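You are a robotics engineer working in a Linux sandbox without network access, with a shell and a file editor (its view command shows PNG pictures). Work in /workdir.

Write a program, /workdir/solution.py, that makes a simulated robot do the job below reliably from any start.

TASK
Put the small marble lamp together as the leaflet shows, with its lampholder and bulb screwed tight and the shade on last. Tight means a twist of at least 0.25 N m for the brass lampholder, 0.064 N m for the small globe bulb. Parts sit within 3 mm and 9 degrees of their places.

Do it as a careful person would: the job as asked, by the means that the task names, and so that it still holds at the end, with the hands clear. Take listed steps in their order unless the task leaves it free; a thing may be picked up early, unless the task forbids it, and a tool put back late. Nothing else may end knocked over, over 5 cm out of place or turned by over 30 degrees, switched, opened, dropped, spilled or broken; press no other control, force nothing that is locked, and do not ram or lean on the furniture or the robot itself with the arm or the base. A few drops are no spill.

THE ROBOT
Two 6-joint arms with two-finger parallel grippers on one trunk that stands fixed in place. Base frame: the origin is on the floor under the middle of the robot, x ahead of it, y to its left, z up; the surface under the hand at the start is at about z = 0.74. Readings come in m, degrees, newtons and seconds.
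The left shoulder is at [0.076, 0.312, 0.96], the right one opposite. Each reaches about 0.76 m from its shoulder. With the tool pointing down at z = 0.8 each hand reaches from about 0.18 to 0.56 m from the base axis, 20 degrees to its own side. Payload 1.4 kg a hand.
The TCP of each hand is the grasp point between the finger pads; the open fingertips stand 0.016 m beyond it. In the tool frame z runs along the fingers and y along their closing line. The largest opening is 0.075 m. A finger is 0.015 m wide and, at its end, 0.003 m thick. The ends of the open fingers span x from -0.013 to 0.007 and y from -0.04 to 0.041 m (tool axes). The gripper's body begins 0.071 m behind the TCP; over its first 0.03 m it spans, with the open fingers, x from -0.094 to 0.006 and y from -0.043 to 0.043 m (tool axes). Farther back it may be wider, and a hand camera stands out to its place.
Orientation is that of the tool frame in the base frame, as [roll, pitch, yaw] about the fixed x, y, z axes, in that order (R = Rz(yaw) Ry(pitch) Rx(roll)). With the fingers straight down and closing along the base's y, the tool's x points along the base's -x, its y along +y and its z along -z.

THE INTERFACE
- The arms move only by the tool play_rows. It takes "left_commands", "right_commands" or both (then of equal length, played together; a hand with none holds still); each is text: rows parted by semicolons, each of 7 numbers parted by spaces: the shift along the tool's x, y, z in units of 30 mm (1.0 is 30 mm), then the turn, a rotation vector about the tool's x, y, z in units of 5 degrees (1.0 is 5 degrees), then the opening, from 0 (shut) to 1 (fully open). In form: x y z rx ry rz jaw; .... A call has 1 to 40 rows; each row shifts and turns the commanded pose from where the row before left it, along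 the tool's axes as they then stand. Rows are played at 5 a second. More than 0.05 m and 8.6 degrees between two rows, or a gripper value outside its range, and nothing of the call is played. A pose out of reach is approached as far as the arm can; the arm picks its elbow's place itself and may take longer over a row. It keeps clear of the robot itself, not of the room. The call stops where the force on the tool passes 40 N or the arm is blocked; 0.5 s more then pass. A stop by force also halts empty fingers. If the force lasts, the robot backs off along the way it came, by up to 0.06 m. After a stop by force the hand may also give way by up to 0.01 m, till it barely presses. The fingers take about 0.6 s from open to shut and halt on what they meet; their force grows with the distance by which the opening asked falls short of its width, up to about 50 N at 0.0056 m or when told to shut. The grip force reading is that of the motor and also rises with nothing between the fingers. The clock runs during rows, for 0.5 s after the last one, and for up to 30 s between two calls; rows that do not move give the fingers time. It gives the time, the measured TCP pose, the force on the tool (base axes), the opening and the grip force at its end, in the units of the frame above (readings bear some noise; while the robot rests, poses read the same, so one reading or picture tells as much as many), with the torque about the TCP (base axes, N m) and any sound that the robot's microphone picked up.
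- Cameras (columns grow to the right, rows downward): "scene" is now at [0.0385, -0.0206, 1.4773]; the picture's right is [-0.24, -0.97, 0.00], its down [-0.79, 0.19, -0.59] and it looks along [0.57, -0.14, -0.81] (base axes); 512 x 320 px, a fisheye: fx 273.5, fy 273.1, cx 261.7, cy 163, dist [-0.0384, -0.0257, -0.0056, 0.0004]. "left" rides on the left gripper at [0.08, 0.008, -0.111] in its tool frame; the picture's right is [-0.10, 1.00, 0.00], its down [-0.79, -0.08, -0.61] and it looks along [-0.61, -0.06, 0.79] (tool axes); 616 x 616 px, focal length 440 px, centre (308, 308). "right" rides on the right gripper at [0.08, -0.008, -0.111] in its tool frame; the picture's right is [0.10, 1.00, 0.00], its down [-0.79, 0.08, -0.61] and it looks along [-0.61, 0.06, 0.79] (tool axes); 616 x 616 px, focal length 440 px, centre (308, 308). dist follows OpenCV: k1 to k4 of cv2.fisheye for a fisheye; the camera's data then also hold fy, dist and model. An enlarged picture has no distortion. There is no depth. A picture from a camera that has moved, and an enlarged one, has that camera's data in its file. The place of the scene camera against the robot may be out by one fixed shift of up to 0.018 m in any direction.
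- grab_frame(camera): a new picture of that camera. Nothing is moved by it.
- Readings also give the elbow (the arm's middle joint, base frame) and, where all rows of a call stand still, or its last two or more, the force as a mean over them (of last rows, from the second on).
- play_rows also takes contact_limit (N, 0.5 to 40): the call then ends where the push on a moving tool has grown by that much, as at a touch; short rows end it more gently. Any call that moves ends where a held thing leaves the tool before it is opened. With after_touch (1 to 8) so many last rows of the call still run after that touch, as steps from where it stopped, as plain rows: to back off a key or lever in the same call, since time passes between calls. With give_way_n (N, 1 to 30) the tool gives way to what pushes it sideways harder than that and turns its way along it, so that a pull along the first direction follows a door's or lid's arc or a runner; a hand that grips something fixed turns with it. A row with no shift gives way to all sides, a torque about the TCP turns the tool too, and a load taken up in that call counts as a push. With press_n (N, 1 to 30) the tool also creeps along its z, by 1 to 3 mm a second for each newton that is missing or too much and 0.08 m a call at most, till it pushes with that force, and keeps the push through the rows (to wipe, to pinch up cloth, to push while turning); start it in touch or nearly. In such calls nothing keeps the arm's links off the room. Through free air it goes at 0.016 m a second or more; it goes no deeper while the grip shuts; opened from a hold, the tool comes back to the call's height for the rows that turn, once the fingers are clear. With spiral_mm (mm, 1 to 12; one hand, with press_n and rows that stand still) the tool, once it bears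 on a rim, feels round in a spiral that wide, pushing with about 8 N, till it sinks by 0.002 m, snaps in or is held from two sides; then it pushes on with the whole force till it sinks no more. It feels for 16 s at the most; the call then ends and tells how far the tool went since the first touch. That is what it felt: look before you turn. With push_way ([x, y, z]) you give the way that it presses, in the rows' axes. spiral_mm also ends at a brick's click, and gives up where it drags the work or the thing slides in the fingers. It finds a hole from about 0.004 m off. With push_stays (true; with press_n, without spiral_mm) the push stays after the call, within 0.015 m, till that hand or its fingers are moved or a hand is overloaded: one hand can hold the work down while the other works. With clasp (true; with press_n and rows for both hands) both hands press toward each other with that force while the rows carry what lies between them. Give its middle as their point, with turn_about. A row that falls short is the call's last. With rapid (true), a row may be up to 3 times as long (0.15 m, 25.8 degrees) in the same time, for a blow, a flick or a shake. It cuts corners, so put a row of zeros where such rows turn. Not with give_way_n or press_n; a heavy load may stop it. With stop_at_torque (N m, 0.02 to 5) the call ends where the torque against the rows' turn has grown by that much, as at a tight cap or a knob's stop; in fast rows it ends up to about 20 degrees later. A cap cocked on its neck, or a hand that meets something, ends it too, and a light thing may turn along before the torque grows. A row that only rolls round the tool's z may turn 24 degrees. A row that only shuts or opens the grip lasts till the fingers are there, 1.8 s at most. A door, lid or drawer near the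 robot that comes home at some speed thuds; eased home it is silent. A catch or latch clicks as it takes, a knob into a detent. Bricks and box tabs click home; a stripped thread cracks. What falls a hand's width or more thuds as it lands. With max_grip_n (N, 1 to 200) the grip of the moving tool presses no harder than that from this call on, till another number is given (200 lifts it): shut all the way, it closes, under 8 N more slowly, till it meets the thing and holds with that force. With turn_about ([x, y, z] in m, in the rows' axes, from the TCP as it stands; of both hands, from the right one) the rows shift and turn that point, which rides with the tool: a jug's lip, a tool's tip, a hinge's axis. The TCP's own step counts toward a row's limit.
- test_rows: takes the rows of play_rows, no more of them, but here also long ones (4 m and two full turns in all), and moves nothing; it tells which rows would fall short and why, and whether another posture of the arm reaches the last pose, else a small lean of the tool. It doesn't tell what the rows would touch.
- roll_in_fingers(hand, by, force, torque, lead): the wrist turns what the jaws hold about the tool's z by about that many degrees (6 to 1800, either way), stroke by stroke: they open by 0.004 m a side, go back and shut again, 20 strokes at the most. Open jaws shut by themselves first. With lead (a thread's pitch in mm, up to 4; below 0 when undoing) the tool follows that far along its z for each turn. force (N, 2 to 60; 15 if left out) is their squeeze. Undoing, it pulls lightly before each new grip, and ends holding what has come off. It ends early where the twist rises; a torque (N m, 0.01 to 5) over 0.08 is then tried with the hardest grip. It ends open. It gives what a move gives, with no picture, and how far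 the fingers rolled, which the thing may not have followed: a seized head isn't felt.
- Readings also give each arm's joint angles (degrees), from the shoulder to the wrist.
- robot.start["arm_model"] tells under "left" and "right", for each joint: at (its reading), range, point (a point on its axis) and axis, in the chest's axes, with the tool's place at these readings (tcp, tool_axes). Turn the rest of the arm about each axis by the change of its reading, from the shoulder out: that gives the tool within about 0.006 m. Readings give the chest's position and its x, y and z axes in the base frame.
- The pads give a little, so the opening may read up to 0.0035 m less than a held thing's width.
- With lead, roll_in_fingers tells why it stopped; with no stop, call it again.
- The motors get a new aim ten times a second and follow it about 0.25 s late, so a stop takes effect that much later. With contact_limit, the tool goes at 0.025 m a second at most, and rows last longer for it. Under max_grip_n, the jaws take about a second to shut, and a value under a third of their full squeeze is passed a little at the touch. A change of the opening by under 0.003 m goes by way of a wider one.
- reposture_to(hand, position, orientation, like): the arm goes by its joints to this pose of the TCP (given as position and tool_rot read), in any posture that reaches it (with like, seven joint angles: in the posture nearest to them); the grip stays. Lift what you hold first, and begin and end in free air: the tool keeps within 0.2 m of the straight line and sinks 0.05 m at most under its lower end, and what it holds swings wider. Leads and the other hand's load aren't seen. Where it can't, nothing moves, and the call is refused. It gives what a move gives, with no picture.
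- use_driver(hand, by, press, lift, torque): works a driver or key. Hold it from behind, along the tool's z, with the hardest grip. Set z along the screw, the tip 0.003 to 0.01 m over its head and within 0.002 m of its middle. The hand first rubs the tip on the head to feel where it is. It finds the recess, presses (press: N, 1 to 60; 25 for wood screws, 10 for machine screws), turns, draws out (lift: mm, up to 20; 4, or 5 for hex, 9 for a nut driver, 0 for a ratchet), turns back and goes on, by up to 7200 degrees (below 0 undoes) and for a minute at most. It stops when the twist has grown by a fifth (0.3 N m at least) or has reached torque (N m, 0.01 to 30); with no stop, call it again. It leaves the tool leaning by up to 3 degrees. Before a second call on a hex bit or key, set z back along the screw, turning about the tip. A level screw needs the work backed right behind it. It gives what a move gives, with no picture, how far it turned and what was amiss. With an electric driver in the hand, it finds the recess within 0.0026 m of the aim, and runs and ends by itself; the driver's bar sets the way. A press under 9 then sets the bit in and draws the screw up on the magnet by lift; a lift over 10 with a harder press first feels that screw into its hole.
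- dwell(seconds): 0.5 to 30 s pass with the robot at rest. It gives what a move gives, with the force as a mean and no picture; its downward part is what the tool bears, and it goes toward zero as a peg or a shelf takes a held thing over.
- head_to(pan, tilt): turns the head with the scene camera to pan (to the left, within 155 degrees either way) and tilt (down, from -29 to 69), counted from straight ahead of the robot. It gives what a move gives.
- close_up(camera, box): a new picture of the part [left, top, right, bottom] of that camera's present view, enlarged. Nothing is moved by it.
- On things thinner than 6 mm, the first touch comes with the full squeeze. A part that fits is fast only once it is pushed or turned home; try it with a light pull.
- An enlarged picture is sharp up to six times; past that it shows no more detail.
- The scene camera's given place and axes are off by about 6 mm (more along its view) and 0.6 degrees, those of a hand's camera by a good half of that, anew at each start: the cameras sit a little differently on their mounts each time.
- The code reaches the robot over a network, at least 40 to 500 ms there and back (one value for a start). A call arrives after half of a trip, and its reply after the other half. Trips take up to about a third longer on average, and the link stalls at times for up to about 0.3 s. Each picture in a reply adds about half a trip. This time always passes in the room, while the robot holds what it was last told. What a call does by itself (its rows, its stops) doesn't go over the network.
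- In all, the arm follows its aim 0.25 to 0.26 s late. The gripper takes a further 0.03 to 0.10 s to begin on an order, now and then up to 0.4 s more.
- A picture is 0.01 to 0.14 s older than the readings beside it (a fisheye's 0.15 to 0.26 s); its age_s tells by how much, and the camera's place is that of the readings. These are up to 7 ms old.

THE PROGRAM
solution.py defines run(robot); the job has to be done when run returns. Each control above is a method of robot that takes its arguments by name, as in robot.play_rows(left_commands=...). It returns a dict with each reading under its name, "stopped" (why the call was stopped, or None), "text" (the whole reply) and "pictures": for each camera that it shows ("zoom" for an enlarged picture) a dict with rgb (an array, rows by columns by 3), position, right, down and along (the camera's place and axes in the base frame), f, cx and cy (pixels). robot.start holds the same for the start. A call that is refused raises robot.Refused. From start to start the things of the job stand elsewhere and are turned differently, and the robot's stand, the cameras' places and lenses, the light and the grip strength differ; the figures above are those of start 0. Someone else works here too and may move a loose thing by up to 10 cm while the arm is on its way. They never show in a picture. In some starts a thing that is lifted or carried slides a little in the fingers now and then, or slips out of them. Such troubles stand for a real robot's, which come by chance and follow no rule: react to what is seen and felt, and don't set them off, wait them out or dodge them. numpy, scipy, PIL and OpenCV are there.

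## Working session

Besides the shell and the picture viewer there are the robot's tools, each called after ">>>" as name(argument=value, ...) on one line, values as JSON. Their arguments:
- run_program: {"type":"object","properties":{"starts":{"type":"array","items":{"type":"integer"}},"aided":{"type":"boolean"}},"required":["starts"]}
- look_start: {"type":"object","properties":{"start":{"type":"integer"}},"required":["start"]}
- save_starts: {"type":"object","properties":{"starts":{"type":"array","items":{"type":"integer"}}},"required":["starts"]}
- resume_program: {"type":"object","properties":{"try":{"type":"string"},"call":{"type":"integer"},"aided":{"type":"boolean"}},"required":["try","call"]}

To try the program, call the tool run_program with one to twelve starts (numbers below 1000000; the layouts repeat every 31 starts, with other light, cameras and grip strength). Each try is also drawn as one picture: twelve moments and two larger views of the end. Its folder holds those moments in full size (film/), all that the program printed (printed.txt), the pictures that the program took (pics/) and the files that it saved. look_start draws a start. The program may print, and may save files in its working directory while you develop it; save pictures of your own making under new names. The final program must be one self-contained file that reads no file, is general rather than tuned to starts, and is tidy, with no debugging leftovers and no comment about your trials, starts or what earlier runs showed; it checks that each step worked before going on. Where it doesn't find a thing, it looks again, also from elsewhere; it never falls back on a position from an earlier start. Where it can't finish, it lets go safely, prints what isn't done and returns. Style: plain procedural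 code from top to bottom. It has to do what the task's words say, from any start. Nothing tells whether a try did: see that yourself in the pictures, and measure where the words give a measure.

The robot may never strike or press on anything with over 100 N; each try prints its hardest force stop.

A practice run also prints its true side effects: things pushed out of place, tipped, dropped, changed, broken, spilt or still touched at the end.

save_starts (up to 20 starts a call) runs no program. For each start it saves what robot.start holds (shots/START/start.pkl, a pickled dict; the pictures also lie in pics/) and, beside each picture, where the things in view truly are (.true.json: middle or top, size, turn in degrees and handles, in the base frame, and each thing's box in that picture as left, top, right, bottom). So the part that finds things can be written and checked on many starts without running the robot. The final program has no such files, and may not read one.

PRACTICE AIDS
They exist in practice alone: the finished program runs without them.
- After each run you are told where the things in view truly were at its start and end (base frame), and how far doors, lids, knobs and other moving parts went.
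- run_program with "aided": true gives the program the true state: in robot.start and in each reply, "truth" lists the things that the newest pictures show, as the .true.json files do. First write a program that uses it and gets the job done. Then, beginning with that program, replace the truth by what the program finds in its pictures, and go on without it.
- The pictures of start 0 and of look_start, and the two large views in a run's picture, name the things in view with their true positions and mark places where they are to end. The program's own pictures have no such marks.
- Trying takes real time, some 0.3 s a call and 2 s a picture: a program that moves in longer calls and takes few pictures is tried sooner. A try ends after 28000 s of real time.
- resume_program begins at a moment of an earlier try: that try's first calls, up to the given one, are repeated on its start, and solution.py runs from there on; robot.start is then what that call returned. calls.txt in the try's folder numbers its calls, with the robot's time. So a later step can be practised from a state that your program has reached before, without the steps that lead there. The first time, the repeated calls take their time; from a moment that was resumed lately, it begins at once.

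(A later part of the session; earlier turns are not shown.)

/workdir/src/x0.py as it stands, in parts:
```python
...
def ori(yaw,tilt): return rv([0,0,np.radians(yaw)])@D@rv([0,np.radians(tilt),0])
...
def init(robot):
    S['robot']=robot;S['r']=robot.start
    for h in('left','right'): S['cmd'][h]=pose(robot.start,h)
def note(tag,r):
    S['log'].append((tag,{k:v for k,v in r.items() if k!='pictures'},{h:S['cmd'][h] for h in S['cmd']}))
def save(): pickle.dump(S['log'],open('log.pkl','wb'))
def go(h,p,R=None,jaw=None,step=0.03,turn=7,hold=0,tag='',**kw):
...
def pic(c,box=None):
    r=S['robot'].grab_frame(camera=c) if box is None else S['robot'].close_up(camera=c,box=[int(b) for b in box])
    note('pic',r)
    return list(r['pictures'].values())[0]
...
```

View /workdir/start0/pics/000_scene.png

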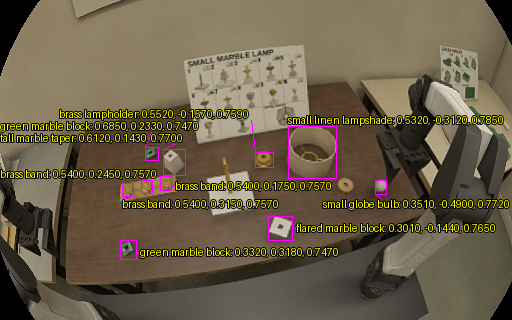

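```bash
cd /workdir && tail -60 solution.py; ls runs/007_start10 runs/007_start10/pics | head -30; cat tools/t3.py; cat shots/0/pics/000_scene.true.json | head -60
```

```text
S={'log':[],'cmd':{},'jaw':{'left':1,'right':1}}
def rpose(r,h): return np.array(r[h+'_position']),Rot.from_euler('xyz',r[h+'_tool_rot'],degrees=True).as_matrix()
def init(robot):
    S['robot']=robot;S['r']=robot.start
    for h in('left','right'): S['cmd'][h]=rpose(robot.start,h)
def note(tag,r):
    S['log'].append((tag,{k:v for k,v in r.items() if k!='pictures'},{h:S['cmd'][h] for h in S['cmd']}))
def save(): pickle.dump(S['log'],open('log.pkl','wb'))
def go(h,p,R=None,jaw=None,step=0.03,turn=7,hold=0,tag='',**kw):
    p0,R0=S['cmd'][h];p=np.array(p,float)
    if R is None:R=R0
    if jaw is not None:S['jaw'][h]=jaw
    w=lg(R0.T@R)
    n=int(max(1,np.ceil(np.linalg.norm(p-p0)/step),np.ceil(np.degrees(np.linalg.norm(w))/turn)))
    rows=[];Rc=R0
    for i in range(n):
        rows.append(np.r_[Rc.T@(p-p0)/n/.03,np.degrees(w)/n/5,S['jaw'][h]]);Rc=Rc@rv(w/n)
    rows+=[np.r_[np.zeros(6),S['jaw'][h]]]*hold
    for k in range(0,len(rows),40):
        t=time.time()
        r=S['robot'].play_rows(**{h+'_commands':';'.join(' '.join(f'{x:.5f}' for x in row) for row in rows[k:k+40])},**kw)
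        if r['stopped'] or 'out of reach' in r['text']:break
    S['cmd'][h]=rpose(r,h) if r['stopped'] or 'out of reach' in r['text'] else (p,R);S['r']=r;note(tag,r)
    pm,Rm=rpose(r,h)
    if tag or extra(r):print(tag,h,'t',r['time'],'p',pm,'err mm',((pm-p)*1000).round(1),'deg',np.degrees(lg(Rm@R.T)).round(1),'F',r[h+'_ft_force'],extra(r))
    return r
def pic(c,box=None):
    r=S['robot'].grab_frame(camera=c) if box is None else S['robot'].close_up(camera=c,box=[int(b) for b in box])
    note('pic',r)
    return list(r['pictures'].values())[0]
def proj(P,p):
    v=np.array(p)-P['position'];x,y,z=v@P['right'],v@P['down'],v@P['along']
    if 'dist' in P:
        rr=np.hypot(x,y);th=np.arctan2(rr,z);k=P['dist'];td=th*(1+k[0]*th**2+k[1]*th**4+k[2]*th**6+k[3]*th**8)
        return np.array([P['cx']+P['f']*td*x/rr,P['cy']+P['fy']*td*y/rr])
    return np.array([P['cx']+P['f']*x/z,P['cy']+P['f']*y/z])
def zoom(c,P,p,half):
    u,v=proj(P,p);H,W=P['rgb'].shape[:2]
    u=np.clip(u,half,W-half);v=np.clip(v,half,H-half)
    return pic(c,[u-half,v-half,u+half,v+half])

def extra(r): return ' | '.join(l for l in r['text'].split('\n') if not l.startswith(('left_','right_','time','chest','head')) and 'joints allow' not in l)
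def test(h,p,R):
    p0,R0=S['cmd'][h]
    row=np.r_[R0.T@(p-p0)/.03,np.degrees(lg(R0.T@R))/5,1]
    return S['robot'].test_rows(**{h+'_commands':' '.join(f'{x:.5f}' for x in row)})
def run(robot):
    init(robot)
    robot.head_to(pan=0,tilt=60)
    go('left',[.4,.14,.98],ori(-90,-50));go('left',[.405,.12,.92])
    h='right'
    for sl,jaw in((45,.52),(55,.52)):
        go(h,[.36,-.03,.98],ori(0,-sl),jaw=jaw)
        go(h,[.40,-.03,.96]);go(h,[.40,-.03,.88])
        for z in np.arange(.87,.81,-.005):
            r=go(h,[.40,-.03,z],tag='d')
            if r['right_position'][2]-z>.009:break
        pic('left',[158,150,458,450])
        go(h,[.40,-.03,.97])
    save()
runs/007_start10:
calls.txt
film
film.png
log.pkl
pics
printed.txt
solution.py

runs/007_start10/pics:
000_left.json
000_left.png
000_right.json
000_right.png
000_scene.json
000_scene.png
008_scene.json
008_scene.png
009_zoom.json
009_zoom.png
010_zoom.json
010_zoom.png
011_zoom.json
011_zoom.png
012_zoom.json
012_zoom.png
018_left.json
018_left.png
021_left.json
021_left.png
from shapefit import *
W,pics=load_run('/workdir/runs/005_start0')
V=[make_view(loadpic(f),np.eye(4)) for f,_ in pics[1:13]]
foot=[b for b in W if b['kind']=='foot'][0]
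B=[b for b in W if b['kind'] in('foot','taper','band','green','flared')]
swing_camera(V[7],B,[],2*DEG)
for v in V: v['T']=V[7]['T']
adjust(V,B,[],[(V[0],None,V[0]['T'],firmness(20,1))]+[(v,V[0],v['T'],firmness(.01,.001)) for v in V[1:]],foot['T'][:3,3],(6,4,3,2,2,1.5))
print(twist_between(V[0]['read'],V[0]['T'],foot['T'][:3,3])/np.repeat([MM,DEG],3))
def tray(a,b,t,c,d,h): return [box((-a,a),(-b,b),(0,t))]+[box((-c,c),(y-d,y+d),(t,h)) for y in(-70,0,70)]
M={'tray':(tray,[35,105,4,26,12,15],upright([.54,.245,.74]),[5]),
'leaflet':(lambda a,b,c,h,w:[solid([(x,y,z) for y in(-w,w) for x,z in((a,2),(b,h),(c,0))])],[-96,38,96,265,210],upright([.785,-.159,.74]),[2,3]),
'ring':(lambda d,h,o:[turned((d,0),(d,h)),mark(turned,o,h)],[52,16,15],upright([.395,-.37,.74]),[]),
'shade':(lambda a,b,h,c,d,e:[turned((a,0),(b,h),hides=False),mark(turned,c,e),mark(turned,d,e)]+SHAPES['shade'][:16],[152,152,90,58,46,3],upright([.532,-.312,.74]),[]),
'holder':(MK['holder'][0],MK['holder'][1],upright([.552,-.157,.74]),[0]),
'foot':(MK['foot'][0],[130,20,12,170,8,176,7.5,191,0],foot['T'],[]),
}
ims=[None]*12
for k,(mk,x,T,fixed) in M.items():
    x=np.array(x,float);b={'shape':mk(*x),'T':T};scr=[o for o in W if o['kind']!=k]
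    if k=='ring':
        v=V[8];p,w=outline(v,b,[]);_,s=best_shift(v,p,w,60);d=v['T'][:3,:3]@np.r_[(project(v,T[:3,3])+s-v['c'])/v['f'],1];T=b['T']=pose(v['T'][:3,3]+d*(.74-v['T'][2,3])/d[2])
    def cost(x):
        b['shape']=mk(*x);tot=n=0
        adjust(V,[b],scr,[(b,None,T,firmness([3,3,.01],[.01,.01,1]))],T[:3,3],(4,2))
        for v in V:
            p,w=outline(v,b,scr,3)
            if len(p):o,c=edge_offsets(v,*edge_pixels(v,p,w),4);tot+=np.sum(c*o**2/(o**2+3));n+=np.sum(c)
        return tot/n
    best=cost(x)
    for st in (3,1.5,.8,.4,.2):
        for i in range(len(x)):
            if i in fixed: continue
            for sg in (1,-1):
                imp=False
                while True:
                    y=x.copy();y[i]+=sg*st
                    try:c=cost(y)
                    except Exception: break
                    if c<best: best,x,imp=c,y,True
                    else: break
                if imp: break
    print(k,x.round(1),cost(x),b['T'][:3,3]-T[:3,3],flush=True)
    ims=[draw(v,[b],scr,im=im) for v,im in zip(V,ims)]
mont([ims[i] for i in(1,4,7,8,10,11)],'/workdir/v/a.png',3)
{"time_s": 0.0, "things": [{"name": "tall marble taper", "centre": [0.612, 0.143, 0.77], "size": [0.052, 0.052, 0.06], "yaw": 130.0, "tilt": 0, "foot_top_z": [0.74, 0.8], "box": [163, 149, 185, 175]}, {"name": "brass band", "centre": [0.54, 0.315, 0.757], "size": [0.038, 0.038, 0.005], "yaw": -90.0, "tilt": 0, "foot_top_z": [0.755, 0.76], "box": [122, 183, 133, 196]}, {"name": "brass band", "centre": [0.54, 0.245, 0.757], "size": [0.038, 0.038, 0.005], "yaw": -90.0, "tilt": 0, "foot_top_z": [0.755, 0.76], "box": [141, 180, 152, 193]}, {"name": "brass band", "centre": [0.54, 0.175, 0.757], "size": [0.038, 0.038, 0.005], "yaw": -90.0, "tilt": 0, "foot_top_z": [0.755, 0.76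], "box": [160, 176, 171, 190]}, {"name": "green marble block", "centre": [0.685, 0.233, 0.747], "size": [0.036, 0.036, 0.014], "yaw": 110.0, "tilt": 0, "foot_top_z": [0.74, 0.754], "box": [145, 147, 158, 160]}, {"name": "green marble block", "centre": [0.332, 0.318, 0.747], "size": [0.036, 0.036, 0.014], "yaw": -158.0, "tilt": 0, "foot_top_z": [0.74, 0.754], "box": [120, 240, 136, 259]}, {"name": "flared marble block", "centre": [0.301, -0.144, 0.765], "size": [0.05, 0.05, 0.05], "yaw": -124.0, "tilt": 0, "foot_top_z": [0.74, 0.79], "box": [268, 216, 292, 240]}, {"name": "small linen lampshade", "centre": [0.532, -0.312, 0.785], "size": [0.15, 0.15, 0.09], "yaw": -80.0, "tilt": 0, "foot_top_z": [0.74, 0.83], "box": [288, 126, 336, 178]}, {"name": "brass lampholder", "centre": [0.552, -0.157, 0.759], "size": [0.056, 0.056, 0.038], "yaw": 78.0, "tilt": 0, "foot_top_z": [0.74, 0.778], "box": [255, 152, 273, 167]}, {"name": "small globe bulb", "centre": [0.351, -0.49, 0.772], "size": [0.04, 0.04, 0.064], "yaw": 176.0, "tilt": 0, "foot_top_z": [0.74, 0.804], "box": [375, 180, 386, 194]}]}
```

```bash
cd /workdir && cat tools/selfc.py | head -60; cat tools/fing2.py; cat tools/shapefit.py; cat tools/calib.py; cat tools/mont.py
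```

```text
from off import *
import re,collections
out=pickle.load(open('/workdir/runs/008_start10/self.pkl','rb'))
print(collections.Counter(re.sub(r'[-\d.]+','',t)[:150] for _,_,t in out).most_common(8))
T=np.array([pose(p,R) for p,R,_ in out]);ok=np.array(['every' in t for *_,t in out]);bad=np.array(['no clear' in t and 'body' in t for *_,t in out])
q,pts,ax=joints_for('right',T)
cam=T[:,:3,3]+T[:,:3,:3]@np.array([.088,-.008,-.121])
def seg(p,a,b):
    t=(((p-a)*(b-a)).sum(1)/((b-a)**2).sum(1)).clip(0,1);return np.linalg.norm(p-a-t[:,None]*(b-a),axis=1)
dup=seg(cam,pts[:,1],pts[:,2]);dfo=seg(cam,pts[:,2],pts[:,3])
im=np.full((500,1500,3),255,np.uint8)
root=pts[:,4]
for i in range(len(T)):
    c=(0,160,0) if ok[i] else (0,0,255) if bad[i] else (255,0,0)
    if dup[i]>.11: cv2.circle(im,(int(cam[i,0]*1400),int((1.2-cam[i,2])*1000)),3,c,-1)
    if cam[i,0]>.2 or cam[i,2]>.95: cv2.circle(im,(500+int(dup[i]*2000),int(dfo[i]*2000)),3,c,-1) if dup[i]<.25 else 0
    if dup[i]>.11 and (cam[i,0]>.2 or cam[i,2]>.95): cv2.circle(im,(1000+int(T[i,0,3]*1000),int((1.2-T[i,2,3])*1000)),3,c,-1)
for x in np.arange(0,.35,.05): cv2.putText(im,f'{x:.2f}',(int(x*1400),495),0,.4,(0,0,0));cv2.line(im,(int(x*1400),0),(int(x*1400),500),(200,200,200))
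for z in np.arange(.75,1.2,.05): cv2.putText(im,f'{z:.2f}',(0,int((1.2-z)*1000)),0,.4,(0,0,0))
for x in np.arange(0,.25,.05): cv2.putText(im,f'{x:.2f}',(500+int(x*2000),495),0,.4,(0,0,0));cv2.line(im,(500+int(x*2000),0),(500+int(x*2000),500),(200,200,200))
cv2.imwrite('/workdir/v/a.png',im)
P=np.array([[x,y,z] for x in(-94,6) for y in(-62,62) for z in(-60,-90)]+[[0,y,16] for y in(-40,40)])*MM
body=T[:,None,:3,3]+np.einsum('nij,kj->nki',T[:,:3,:3],P)
def dist(p,X,Z): return np.hypot((p[...,0]-X).clip(0),(p[...,2]-Z).clip(0))
best=[]
for X in(.13,.14,.15,.16):
 for Z in(.83,.84,.85,.86,.87):
  for a in(.02,.025,.03,.04,.05):
   for b in(.005,.01,.02,.03,.04):
    for c in(.05,.06,.07,.08):
     for e in (.06,.08,.1):
      pr=(dist(cam,X,Z)<a)|(dist(body,X,Z).min(1)<b)|(dup<c)|(seg(cam,pts[:,0],pts[:,0]-UP*.1)<e)
      best.append((((pr&ok).sum()+2*(~pr&bad).sum()),(pr&ok).sum(),(~pr&bad).sum(),X,Z,a,b,c,e))
print(np.array(sorted(best)[:5]))
from shapefit import *
tips=[]
for s in range(16):
    d=pickle.load(open(f'/workdir/shots/{s}/start.pkl','rb'))
    for h in HANDS:
        v=make_view(d['pictures'][h],inv(rT(d,h)))
        g=cv2.resize(v['rgb'][...,0],None,fx=4,fy=4,interpolation=cv2.INTER_CUBIC);rays=[]
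        for sd in (1,-1):
            u,w=(project(v,[.005,sd*.0385,.016])*4).astype(int)
            win=g[w-120:w+200,u-120:u+120]
            lo=np.percentile(win[-30:],30);hi=np.median(win[:20])
            n,lab=cv2.connectedComponents((win<(lo+hi)/2).astype(np.uint8))
            k=np.bincount(lab[-1][lab[-1]>0]).argmax();ys,xs=np.nonzero(lab==k)
            if ys.min()<5 or hi<lo*1.5: break
            px=np.array([xs[ys<ys.min()+6].mean()+u-120,ys.min()-.5+w-120]);px=(px+.5)/4-.5
            rays.append(v['T'][:3,:3]@np.r_[(px-v['c'])/v['f'],1])
        if len(rays)<2: continue
        a,b=rays;r0=np.array([-.075,0,.127]);a=a/(a@r0);b=b/(b@r0);t=(d[h+'_opening']+.002)/(a[1]-b[1])
        tips.append(np.r_[v['T'][:3,3]+t*(a+b)/2,t*(a-b)[[0,2]]]*1000)
tips=np.array(tips);print(len(tips),np.median(tips,0),tips.mean(0),tips.std(0))
# contour back-projection from the zoom at full opening
L=pickle.load(open('/workdir/runs/008_start10/log.pkl','rb'))
W,pics=load_run('/workdir/runs/008_start10')
f,r=pics[1];v=make_view(loadpic(f),inv(rT(r,'right')))
ray=lambda u,w:v['T'][:3,:3]@np.r_[(np.array([u,w])-v['c'])/v['f'],1]
a,b=ray(536,175),ray(73,135);r0=np.array([-.075,0,.127]);a=a/(a@r0);b=b/(b@r0);t=(r['right_opening']+.0029)/(a[1]-b[1])
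eye=np.array([.006,0,.016])-t*(a+b)/2;print('eye',eye)
for px in((81,140),(85,200),(80,250),(65,370),(33,550),(527,178),(514,228),(512,300),(513,450),(516,610)):
    d=ray(*px);y=np.sign(px[0]-300)*r['right_opening']/2;print('in',(eye+d*(y-eye[1])/d[1])*1000)
f,r=pics[3];v=make_view(loadpic(f),inv(rT(r,'right')))
for px in((257,773),(203,878),(100,993),(45,1060),(358,781),(402,882),(500,1010),(585,1120)):
    d=ray(px[0],px[1]-616);print('out',(eye+d*(.006-eye[0])/d[0]-[0,np.sign(px[0]-300)*r['right_opening']/2,0])*1000)
f,r=pics[1];v=make_view(loadpic(f),inv(rT(r,'right')))
d=ray(100,555);print('rack',(eye+d*(.006-eye[0])/d[0])*1000)
from off import *
def rT(r,h): return pose(r[h+'_position'],Rotation.from_euler('xyz',r[h+'_tool_rot'],degrees=True).as_matrix())
def load_run(D):
    L=pickle.load(open(D+'/log.pkl','rb'))
    W=truth_bodies([t for _,r,_ in L for t in r.get('truth',[])])
    files=sorted(glob.glob(D+'/pics/*.png'),key=lambda f:int(os.path.basename(f).split('_')[0]))[3:]
    out=[];last=None
    for tag,r,_ in L:
        if tag=='pic': out.append((files[len(out)],last))
        else: last=r
    return W,out
def handof(P,r):
    if P['position'][2]>1.4: return None
    return min(HANDS,key=lambda h:np.linalg.norm(np.array(r[h+'_position'])-P['position']))
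MK={
'foot':(lambda w,t,rw,z1,tw,z2,sd,z3,z0:[square((w,z0),(w,t)),square((rw,t),(rw,z1),(tw,z2)),turned((sd,z2),(sd,z3))],[130,22,12,169,8,176,7.5,191,1],[0,7]),
'taper':(lambda a,b,h,o:[square((a,0),(b,h)),mark(square,o,h)],[52,36,60,12.5],[2]),
'flared':(lambda a,b,h,o:[square((a,0),(b,h)),mark(square,o,h)],[36,50,50,12.5],[1]),
'band':(lambda a,h,o:[square((a,0),(a,h)),mark(square,o,h)],[38,5,12.5],[0]),
'green':(lambda a,h,o:[square((a,0),(a,h)),mark(square,o,h)],[36,14,12.5],[0]),
'holder':(lambda a,z1,b,z2,c,z3,o:[turned((a,0),(a,z1)),turned((b,z1),(b,z2)),turned((c,z2),(c,z3)),mark(turned,o,z3)],[32,19,56,22,42,38,15],[2,5]),
}
if __name__=='__main__':
  data=[]
  for D in ('005_start0','006_start0','007_start10'):
    W,pics=load_run('/workdir/runs/'+D)
    for f,r in pics:
        P=loadpic(f)
        if 'dist' in P: continue
        data.append((W,f,P,r))
  for k,(mk,x,fixed) in MK.items():
    x=np.array(x,float);cases=[]
    for W,f,P,r in data:
        if k!='foot' and 'zoom' not in f: continue
        if k=='foot' and '007' in f and len(cases)>16: continue
        v=make_view(P,np.eye(4));h=handof(P,r)
        for b in W:
            if b['kind']!=k: continue
            c=b['T'][:3,3]+[0,0,.01]
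            if not in_picture(v,project(v,c),40 if k!='foot' else 0) or v['f']/np.linalg.norm(c-v['T'][:3,3])<(1200 if k=='foot' else 3500): continue
            b=dict(b,shape=mk(*x));T0=v['T']
            scr=lambda:[]
            if h: v['fingers']=gripper_bodies(inv(v['read'])@rT(r,h),.07)
            swing_camera(v,[b],scr(),7*DEG)
            adjust([v],[b],scr(),[(v,None,T0,firmness(15,4))],T0[:3,3],(14,10,8,6,4,3,2,1.5))
            s,n=support(v,b,scr())
            if s>.65 and n>130: cases.append((v,b,scr(),T0))
            break
    def cost(x):
        sh=mk(*x);tot=0
        for v,b,sc,T0 in cases:
            b['shape']=sh
            adjust([v],[b],sc,[(v,None,T0,firmness(15,4))],T0[:3,3],(3,2))
            p,w=outline(v,b,sc,3);o,c=edge_offsets(v,*edge_pixels(v,p,w),3)
            tot+=np.sum(c*o**2/(o**2+1.5))/np.sum(c)
        return tot/len(cases)
    best=cost(x)
    for st in (.8,.4,.4,.2,.1):
        for i in range(len(x)):
            if i in fixed: continue
            for sg in (1,-1):
                imp=False
                while True:
                    y=x.copy();y[i]+=sg*st;c=cost(y)
                    if c<best: best,x,imp=c,y,True
                    else: break
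                if imp: break
    print(k,len(cases),x.round(1),best,flush=True)
from shapefit import *
res={}
for D in ('007_start10','007_start4','007_start7'):
    W,pics=load_run('/workdir/runs/'+D)
    W=[b for b in W if b['kind'] not in('shade',)]
    V=[]
    for f,r in pics:
        P=loadpic(f)
        if 'dist' in P: continue
        v=make_view(P,np.eye(4));h=handof(P,r);v['h']=h;v['r']=r;v['file']=f
        if h: v['fingers']=gripper_bodies(inv(v['read'])@rT(r,h),.07)
        T0=v['T']
        swing_camera(v,W,[],7*DEG);v.pop('field')
        adjust([v],W,[],[(v,None,T0,firmness(15,4))],T0[:3,3],(14,10,8,6,4,3,2,1.5))
        V.append(v)
    foot=[b for b in W if b['kind']=='foot'][0]
    st={id(b):b['T'] for b in W}
    def cost(vs):
        tot=n=0
        for v in vs:
            for b in W:
                p,w=outline(v,b,W,4)
                if len(p): o,c=edge_offsets(v,*edge_pixels(v,p,w),2);tot+=np.sum(c*o**2/(o**2+.5));n+=c.sum()
        return tot/n
    for it in range(2):
        C=adjust(V,W,[],[(v,None,v['read'],firmness(15,4)) for v in V]+[(b,None,st[id(b)],firmness([.4,.4,.2],[.01,.01,.4])) for b in W if b is not foot],foot['T'][:3,3],(3,2))
        for h in (None,'left','right'):
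            vs=[v for v in V if v['h']==h];out=[]
            ks=(.99,.995,1,1.005,1.01)
            for k in ks:
                us=[dict(v,f=v['f']*k) for v in vs[::(3 if h else 1)]]
                for u in us: adjust([u],W,[],[(u,None,u['read'],firmness(15,4))],u['T'][:3,3],(4,2,1.5))
                out.append(cost(us))
            k=ks[np.argmin(out)]
            print(D,h,np.array(out))
            for v in vs:v['f']*=k
    for i,v in enumerate(V):
        C=adjust([v],W,[],[(v,None,v['read'],firmness(15,4))],v['T'][:3,3],(3,2,1.5))
        if v['h']:
            Tr=rT(v['r'],v['h']);Tt=v['T']@inv(v['read'])@Tr
            res.setdefault((D,v['h']),[]).append((Tr,Tt,support(v,foot,W),v['r'],v['file']))
        else: print('scene',twist_between(v['read'],v['T'],foot['T'][:3,3])/np.repeat([MM,DEG],3))
pickle.dump(res,open('/workdir/v/calib.pkl','wb'))
for (Tr,Tt,s,r,f) in res[('007_start10','left')][:20]:
    print((joints_for('left',Tr)[0]/DEG).round(0),(twist_between(Tr,Tt,Tr[:3,3])/np.repeat([MM,DEG],3)).round(1),round(s[0],2),s[1])
import sys, cv2, numpy as np
def mont(files, out, cols=2, size=None, label=True):
    ims=[]
    for f in files:
        im=cv2.imread(f) if isinstance(f,str) else f
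        if size: 
            s=size/max(im.shape[:2]); im=cv2.resize(im,None,fx=s,fy=s,interpolation=cv2.INTER_AREA if s<1 else cv2.INTER_CUBIC)
        im=im.copy()
        if label and isinstance(f,str): cv2.putText(im,'/'.join(f.split('/')[-3::2]),(3,12),0,0.4,(0,255,255),1)
        ims.append(im)
    h=max(i.shape[0] for i in ims); w=max(i.shape[1] for i in ims)
    rows=(len(ims)+cols-1)//cols
    M=np.zeros((rows*h,cols*w,3),np.uint8)
    for k,i in enumerate(ims):
        M[(k//cols)*h:(k//cols)*h+i.shape[0],(k%cols)*w:(k%cols)*w+i.shape[1]]=i
    cv2.imwrite(out,M)
if __name__=='__main__':
    mont(sys.argv[4:],sys.argv[1],int(sys.argv[2]),int(sys.argv[3]) or None)
```

```bash
cd /workdir && cp src/x0.py solution.py && cat >> solution.py <<'E'
def run(robot):
    init(robot)
    for h,s in(('left',1),('right',-1)): go(h,[.15,s*.55,.97],ori(s*40,-10))
    r=robot.head_to(pan=0,tilt=60);note('head',r)
    pic('scene')
    for b in([70,60,230,220],[180,60,340,220],[290,60,450,220]): pic('scene',b)
    for h in('left','right'): pic(h,[158,180,458,480])
    save()
E
sed -i "s/^    print(tag,h,'t'/    if tag:print(tag,h,'t'/" solution.py; ls runs/008_start10/pics; python3 tools/mont.py v/a.png 2 616 $(ls runs/008_start10/pics/*zoom.png | head -4)
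```

```text
000_left.json
000_left.png
000_right.json
000_right.png
000_scene.json
000_scene.png
719_right.json
719_right.png
722_zoom.json
722_zoom.png
724_zoom.json
724_zoom.png
726_zoom.json
726_zoom.png
729_left.json
729_left.png
730_zoom.json
730_zoom.png
744_scene.json
744_scene.png
```

>>> run_program(starts=[0,1,2,3,4,5,6,7], aided=true)

```text
start 0: the program ran to its end; ended at 8 s after 9 calls; force stops 0; side effects: none; picture: runs/010_start0/film.png
truly, at the start (base frame, m): tall marble taper middle [0.612, 0.143, 0.77], turned 130.0 degrees; brass band middle [0.54, 0.315, 0.757], turned -90.0 degrees; brass band middle [0.54, 0.245, 0.757], turned -90.0 degrees; brass band middle [0.54, 0.175, 0.757], turned -90.0 degrees; green marble block middle [0.685, 0.233, 0.747], turned 110.0 degrees; green marble block middle [0.332, 0.318, 0.747], turned -158.0 degrees; flared marble block middle [0.301, -0.144, 0.765], turned -124.0 degrees; small linen lampshade middle [0.532, -0.312, 0.785], turned -80.0 degrees; brass lampholder middle [0.552, -0.157, 0.759], turned 78.0 degrees; small globe bulb middle [0.351, -0.49, 0.772], turned 176.0 degrees
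truly, at the end (base frame, m): tall marble taper middle [0.612, 0.143, 0.77], turned 130.0 degrees; brass band middle [0.54, 0.315, 0.757], turned -90.0 degrees; brass band middle [0.54, 0.245, 0.757], turned -90.0 degrees; brass band middle [0.54, 0.175, 0.757], turned -90.0 degrees; green marble block middle [0.685, 0.233, 0.747], turned 110.0 degrees; green marble block middle [0.332, 0.318, 0.747], turned -158.0 degrees; flared marble block middle [0.301, -0.144, 0.765], turned -124.0 degrees; small linen lampshade middle [0.532, -0.312, 0.785], turned -80.0 degrees; brass lampholder middle [0.552, -0.157, 0.759], turned 78.0 degrees; small globe bulb middle [0.351, -0.49, 0.772], turned 176.0 degrees

start 1: the program ran to its end; ended at 13 s after 9 calls; force stops 0; side effects: none; picture: runs/010_start1/film.png
truly, at the start (base frame, m): tall marble taper middle [0.423, 0.469, 0.77], turned 144.0 degrees; brass band middle [0.49, 0.365, 0.757], turned -90.0 degrees; brass band middle [0.49, 0.295, 0.757], turned -90.0 degrees; brass band middle [0.49, 0.225, 0.757], turned -90.0 degrees; green marble block middle [0.252, 0.089, 0.747], turned 93.0 degrees; green marble block middle [0.609, 0.276, 0.747], turned -12.0 degrees; flared marble block middle [0.261, -0.001, 0.765], turned 99.0 degrees; small linen lampshade middle [0.612, -0.254, 0.785], turned 98.0 degrees; brass lampholder middle [0.242, -0.243, 0.759], turned -146.0 degrees; small globe bulb middle [0.315, -0.094, 0.772], turned 22.0 degrees; marble lamp foot middle [0.405, 0.02, 0.835], turned -90.0 degrees
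truly, at the end (base frame, m): tall marble taper middle [0.423, 0.469, 0.77], turned 144.0 degrees; brass band middle [0.49, 0.365, 0.757], turned -90.0 degrees; brass band middle [0.49, 0.295, 0.757], turned -90.0 degrees; brass band middle [0.49, 0.225, 0.757], turned -90.0 degrees; green marble block middle [0.252, 0.089, 0.747], turned 93.0 degrees; green marble block middle [0.609, 0.276, 0.747], turned -12.0 degrees; flared marble block middle [0.261, -0.001, 0.765], turned 99.0 degrees; small linen lampshade middle [0.612, -0.254, 0.785], turned 98.0 degrees; brass lampholder middle [0.242, -0.243, 0.759], turned -146.0 degrees; small globe bulb middle [0.315, -0.094, 0.772], turned 22.0 degrees

start 2: the program ran to its end; ended at 9 s after 9 calls; force stops 0; side effects: none; picture: runs/010_start2/film.png
truly, at the start (base frame, m): tall marble taper middle [0.481, 0.138, 0.77], turned 177.0 degrees; brass band middle [0.44, 0.415, 0.757], turned -90.0 degrees; brass band middle [0.44, 0.345, 0.757], turned -90.0 degrees; brass band middle [0.44, 0.275, 0.757], turned -90.0 degrees; green marble block middle [0.347, 0.279, 0.747], turned -68.0 degrees; green marble block middle [0.586, 0.426, 0.747], turned -107.0 degrees; flared marble block middle [0.281, -0.109, 0.765], turned -50.0 degrees; small linen lampshade middle [0.499, -0.317, 0.785], turned -65.0 degrees; brass lampholder middle [0.402, -0.098, 0.759], turned 101.0 degrees; small globe bulb middle [0.229, -0.225, 0.772], turned 150.0 degrees
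truly, at the end (base frame, m): tall marble taper middle [0.481, 0.138, 0.77], turned 177.0 degrees; brass band middle [0.44, 0.415, 0.757], turned -90.0 degrees; brass band middle [0.44, 0.345, 0.757], turned -90.0 degrees; brass band middle [0.44, 0.275, 0.757], turned -90.0 degrees; green marble block middle [0.347, 0.279, 0.747], turned -68.0 degrees; green marble block middle [0.586, 0.426, 0.747], turned -107.0 degrees; flared marble block middle [0.281, -0.109, 0.765], turned -50.0 degrees; small linen lampshade middle [0.499, -0.317, 0.785], turned -65.0 degrees; brass lampholder middle [0.402, -0.098, 0.759], turned 101.0 degrees; small globe bulb middle [0.229, -0.225, 0.772], turned 150.0 degrees

start 3: the program ran to its end; ended at 10 s after 9 calls; force stops 0; side effects: none; picture: runs/010_start3/film.png
truly, at the start (base frame, m): tall marble taper middle [0.47, 0.381, 0.77], turned 87.0 degrees; brass band middle [0.49, 0.265, 0.757], turned -90.0 degrees; brass band middle [0.49, 0.195, 0.757], turned -90.0 degrees; brass band middle [0.49, 0.125, 0.757], turned -90.0 degrees; green marble block middle [0.533, 0.001, 0.747], turned 178.0 degrees; green marble block middle [0.32, 0.282, 0.747], turned -22.0 degrees; flared marble block middle [0.276, -0.105, 0.765], turned 40.0 degrees; small linen lampshade middle [0.465, -0.344, 0.785], turned -112.0 degrees; brass lampholder middle [0.265, -0.368, 0.759], turned 21.0 degrees; small globe bulb middle [0.253, -0.45, 0.772], turned 62.0 degrees; marble lamp foot middle [0.405, -0.08, 0.835], turned -90.0 degrees; leaflet middle [0.699, -0.165, 0.873], turned -90.0 degrees
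truly, at the end (base frame, m): tall marble taper middle [0.47, 0.381, 0.77], turned 87.0 degrees; brass band middle [0.49, 0.265, 0.757], turned -90.0 degrees; brass band middle [0.49, 0.195, 0.757], turned -90.0 degrees; brass band middle [0.49, 0.125, 0.757], turned -90.0 degrees; green marble block middle [0.533, 0.001, 0.747], turned 178.0 degrees; green marble block middle [0.32, 0.282, 0.747], turned -22.0 degrees; flared marble block middle [0.276, -0.105, 0.765], turned 40.0 degrees; small linen lampshade middle [0.465, -0.344, 0.785], turned -112.0 degrees; brass lampholder middle [0.265, -0.368, 0.759], turned 21.0 degrees; small globe bulb middle [0.253, -0.45, 0.772], turned 62.0 degrees

start 4: the program ran to its end; ended at 9 s after 9 calls; force stops 0; side effects: none; picture: runs/010_start4/film.png
truly, at the start (base frame, m): tall marble taper middle [0.346, 0.06, 0.77], turned 69.0 degrees; brass band middle [0.44, 0.265, 0.757], turned -90.0 degrees; brass band middle [0.44, 0.195, 0.757], turned -90.0 degrees; brass band middle [0.44, 0.125, 0.757], turned -90.0 degrees; green marble block middle [0.328, 0.244, 0.747], turned -40.0 degrees; green marble block middle [0.303, 0.17, 0.747], turned -29.0 degrees; flared marble block middle [0.281, -0.31, 0.765], turned -69.0 degrees; small linen lampshade middle [0.434, -0.281, 0.785], turned -32.0 degrees; brass lampholder middle [0.263, -0.217, 0.759], turned 64.0 degrees; small globe bulb middle [0.53, -0.455, 0.772], turned -118.0 degrees; marble lamp foot middle [0.355, -0.08, 0.835], turned -90.0 degrees; leaflet middle [0.67, 0.019, 0.873], turned -87.0 degrees
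truly, at the end (base frame, m): tall marble taper middle [0.346, 0.06, 0.77], turned 69.0 degrees; brass band middle [0.44, 0.265, 0.757], turned -90.0 degrees; brass band middle [0.44, 0.195, 0.757], turned -90.0 degrees; brass band middle [0.44, 0.125, 0.757], turned -90.0 degrees; green marble block middle [0.328, 0.244, 0.747], turned -40.0 degrees; green marble block middle [0.303, 0.17, 0.747], turned -29.0 degrees; flared marble block middle [0.281, -0.31, 0.765], turned -69.0 degrees; small linen lampshade middle [0.434, -0.281, 0.785], turned -32.0 degrees; brass lampholder middle [0.263, -0.217, 0.759], turned 64.0 degrees; small globe bulb middle [0.53, -0.455, 0.772], turned -118.0 degrees; model shelf middle [0.305, 0.905, 0.757], turned 0.0 degrees

start 5: the program ran to its end; ended at 11 s after 9 calls; force stops 0; side effects: none; picture: runs/010_start5/film.png
truly, at the start (base frame, m): tall marble taper middle [0.347, 0.367, 0.77], turned 157.0 degrees; brass band middle [0.49, 0.265, 0.757], turned -90.0 degrees; brass band middle [0.49, 0.195, 0.757], turned -90.0 degrees; brass band middle [0.49, 0.125, 0.757], turned -90.0 degrees; green marble block middle [0.311, 0.239, 0.747], turned -43.0 degrees; green marble block middle [0.387, 0.208, 0.747], turned 82.0 degrees; flared marble block middle [0.331, 0.095, 0.765], turned -38.0 degrees; small linen lampshade middle [0.465, -0.253, 0.785], turned -90.0 degrees; brass lampholder middle [0.257, -0.051, 0.759], turned 175.0 degrees; marble lamp foot middle [0.405, -0.08, 0.835], turned -90.0 degrees
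truly, at the end (base frame, m): tall marble taper middle [0.347, 0.367, 0.77], turned 157.0 degrees; brass band middle [0.49, 0.265, 0.757], turned -90.0 degrees; brass band middle [0.49, 0.195, 0.757], turned -90.0 degrees; brass band middle [0.49, 0.125, 0.757], turned -90.0 degrees; green marble block middle [0.311, 0.239, 0.747], turned -43.0 degrees; green marble block middle [0.387, 0.208, 0.747], turned 82.0 degrees; flared marble block middle [0.331, 0.095, 0.765], turned -38.0 degrees; small linen lampshade middle [0.465, -0.253, 0.785], turned -90.0 degrees; brass lampholder middle [0.257, -0.051, 0.759], turned 175.0 degrees; small globe bulb middle [0.241, -0.422, 0.772], turned -43.0 degrees

start 6: the program ran to its end; ended at 7 s after 9 calls; force stops 0; side effects: none; picture: runs/010_start6/film.png
truly, at the start (base frame, m): tall marble taper middle [0.312, 0.083, 0.77], turned -75.0 degrees; brass band middle [0.49, 0.215, 0.757], turned -90.0 degrees; brass band middle [0.49, 0.145, 0.757], turned -90.0 degrees; brass band middle [0.49, 0.075, 0.757], turned -90.0 degrees; green marble block middle [0.241, -0.13, 0.747], turned -14.0 degrees; green marble block middle [0.346, 0.297, 0.747], turned -91.0 degrees; flared marble block middle [0.285, -0.299, 0.765], turned -1.0 degrees; small linen lampshade middle [0.528, -0.433, 0.785], turned -56.0 degrees; brass lampholder middle [0.474, -0.249, 0.759], turned -109.0 degrees; small globe bulb middle [0.357, -0.376, 0.772], turned -104.0 degrees; marble lamp foot middle [0.405, -0.13, 0.835], turned -90.0 degrees
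truly, at the end (base frame, m): tall marble taper middle [0.312, 0.083, 0.77], turned -75.0 degrees; brass band middle [0.49, 0.215, 0.757], turned -90.0 degrees; brass band middle [0.49, 0.145, 0.757], turned -90.0 degrees; brass band middle [0.49, 0.075, 0.757], turned -90.0 degrees; green marble block middle [0.241, -0.13, 0.747], turned -14.0 degrees; green marble block middle [0.346, 0.297, 0.747], turned -91.0 degrees; flared marble block middle [0.285, -0.299, 0.765], turned -1.0 degrees; small linen lampshade middle [0.528, -0.433, 0.785], turned -56.0 degrees; brass lampholder middle [0.474, -0.249, 0.759], turned -109.0 degrees; small globe bulb middle [0.357, -0.376, 0.772], turned -104.0 degrees; model shelf middle [0.355, 0.855, 0.757], turned 0.0 degrees

start 7: the program ran to its end; ended at 9 s after 9 calls; force stops 0; side effects: none; picture: runs/010_start7/film.png
truly, at the start (base frame, m): tall marble taper middle [0.346, 0.366, 0.77], turned 23.0 degrees; brass band middle [0.54, 0.365, 0.757], turned -90.0 degrees; brass band middle [0.54, 0.295, 0.757], turned -90.0 degrees; brass band middle [0.54, 0.225, 0.757], turned -90.0 degrees; green marble block middle [0.399, 0.21, 0.747], turned 102.0 degrees; green marble block middle [0.45, 0.346, 0.747], turned 168.0 degrees; flared marble block middle [0.326, 0.17, 0.765], turned -46.0 degrees; small linen lampshade middle [0.476, -0.218, 0.785], turned 93.0 degrees; brass lampholder middle [0.331, -0.05, 0.759], turned -4.0 degrees; small globe bulb middle [0.314, -0.17, 0.772], turned -56.0 degrees; marble lamp foot middle [0.455, 0.02, 0.835], turned -90.0 degrees
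truly, at the end (base frame, m): tall marble taper middle [0.346, 0.366, 0.77], turned 23.0 degrees; brass band middle [0.54, 0.365, 0.757], turned -90.0 degrees; brass band middle [0.54, 0.295, 0.757], turned -90.0 degrees; brass band middle [0.54, 0.225, 0.757], turned -90.0 degrees; green marble block middle [0.399, 0.21, 0.747], turned 102.0 degrees; green marble block middle [0.45, 0.346, 0.747], turned 168.0 degrees; flared marble block middle [0.326, 0.17, 0.765], turned -46.0 degrees; small linen lampshade middle [0.476, -0.218, 0.785], turned 93.0 degrees; brass lampholder middle [0.331, -0.05, 0.759], turned -4.0 degrees; small globe bulb middle [0.314, -0.17, 0.772], turned -56.0 degrees
```

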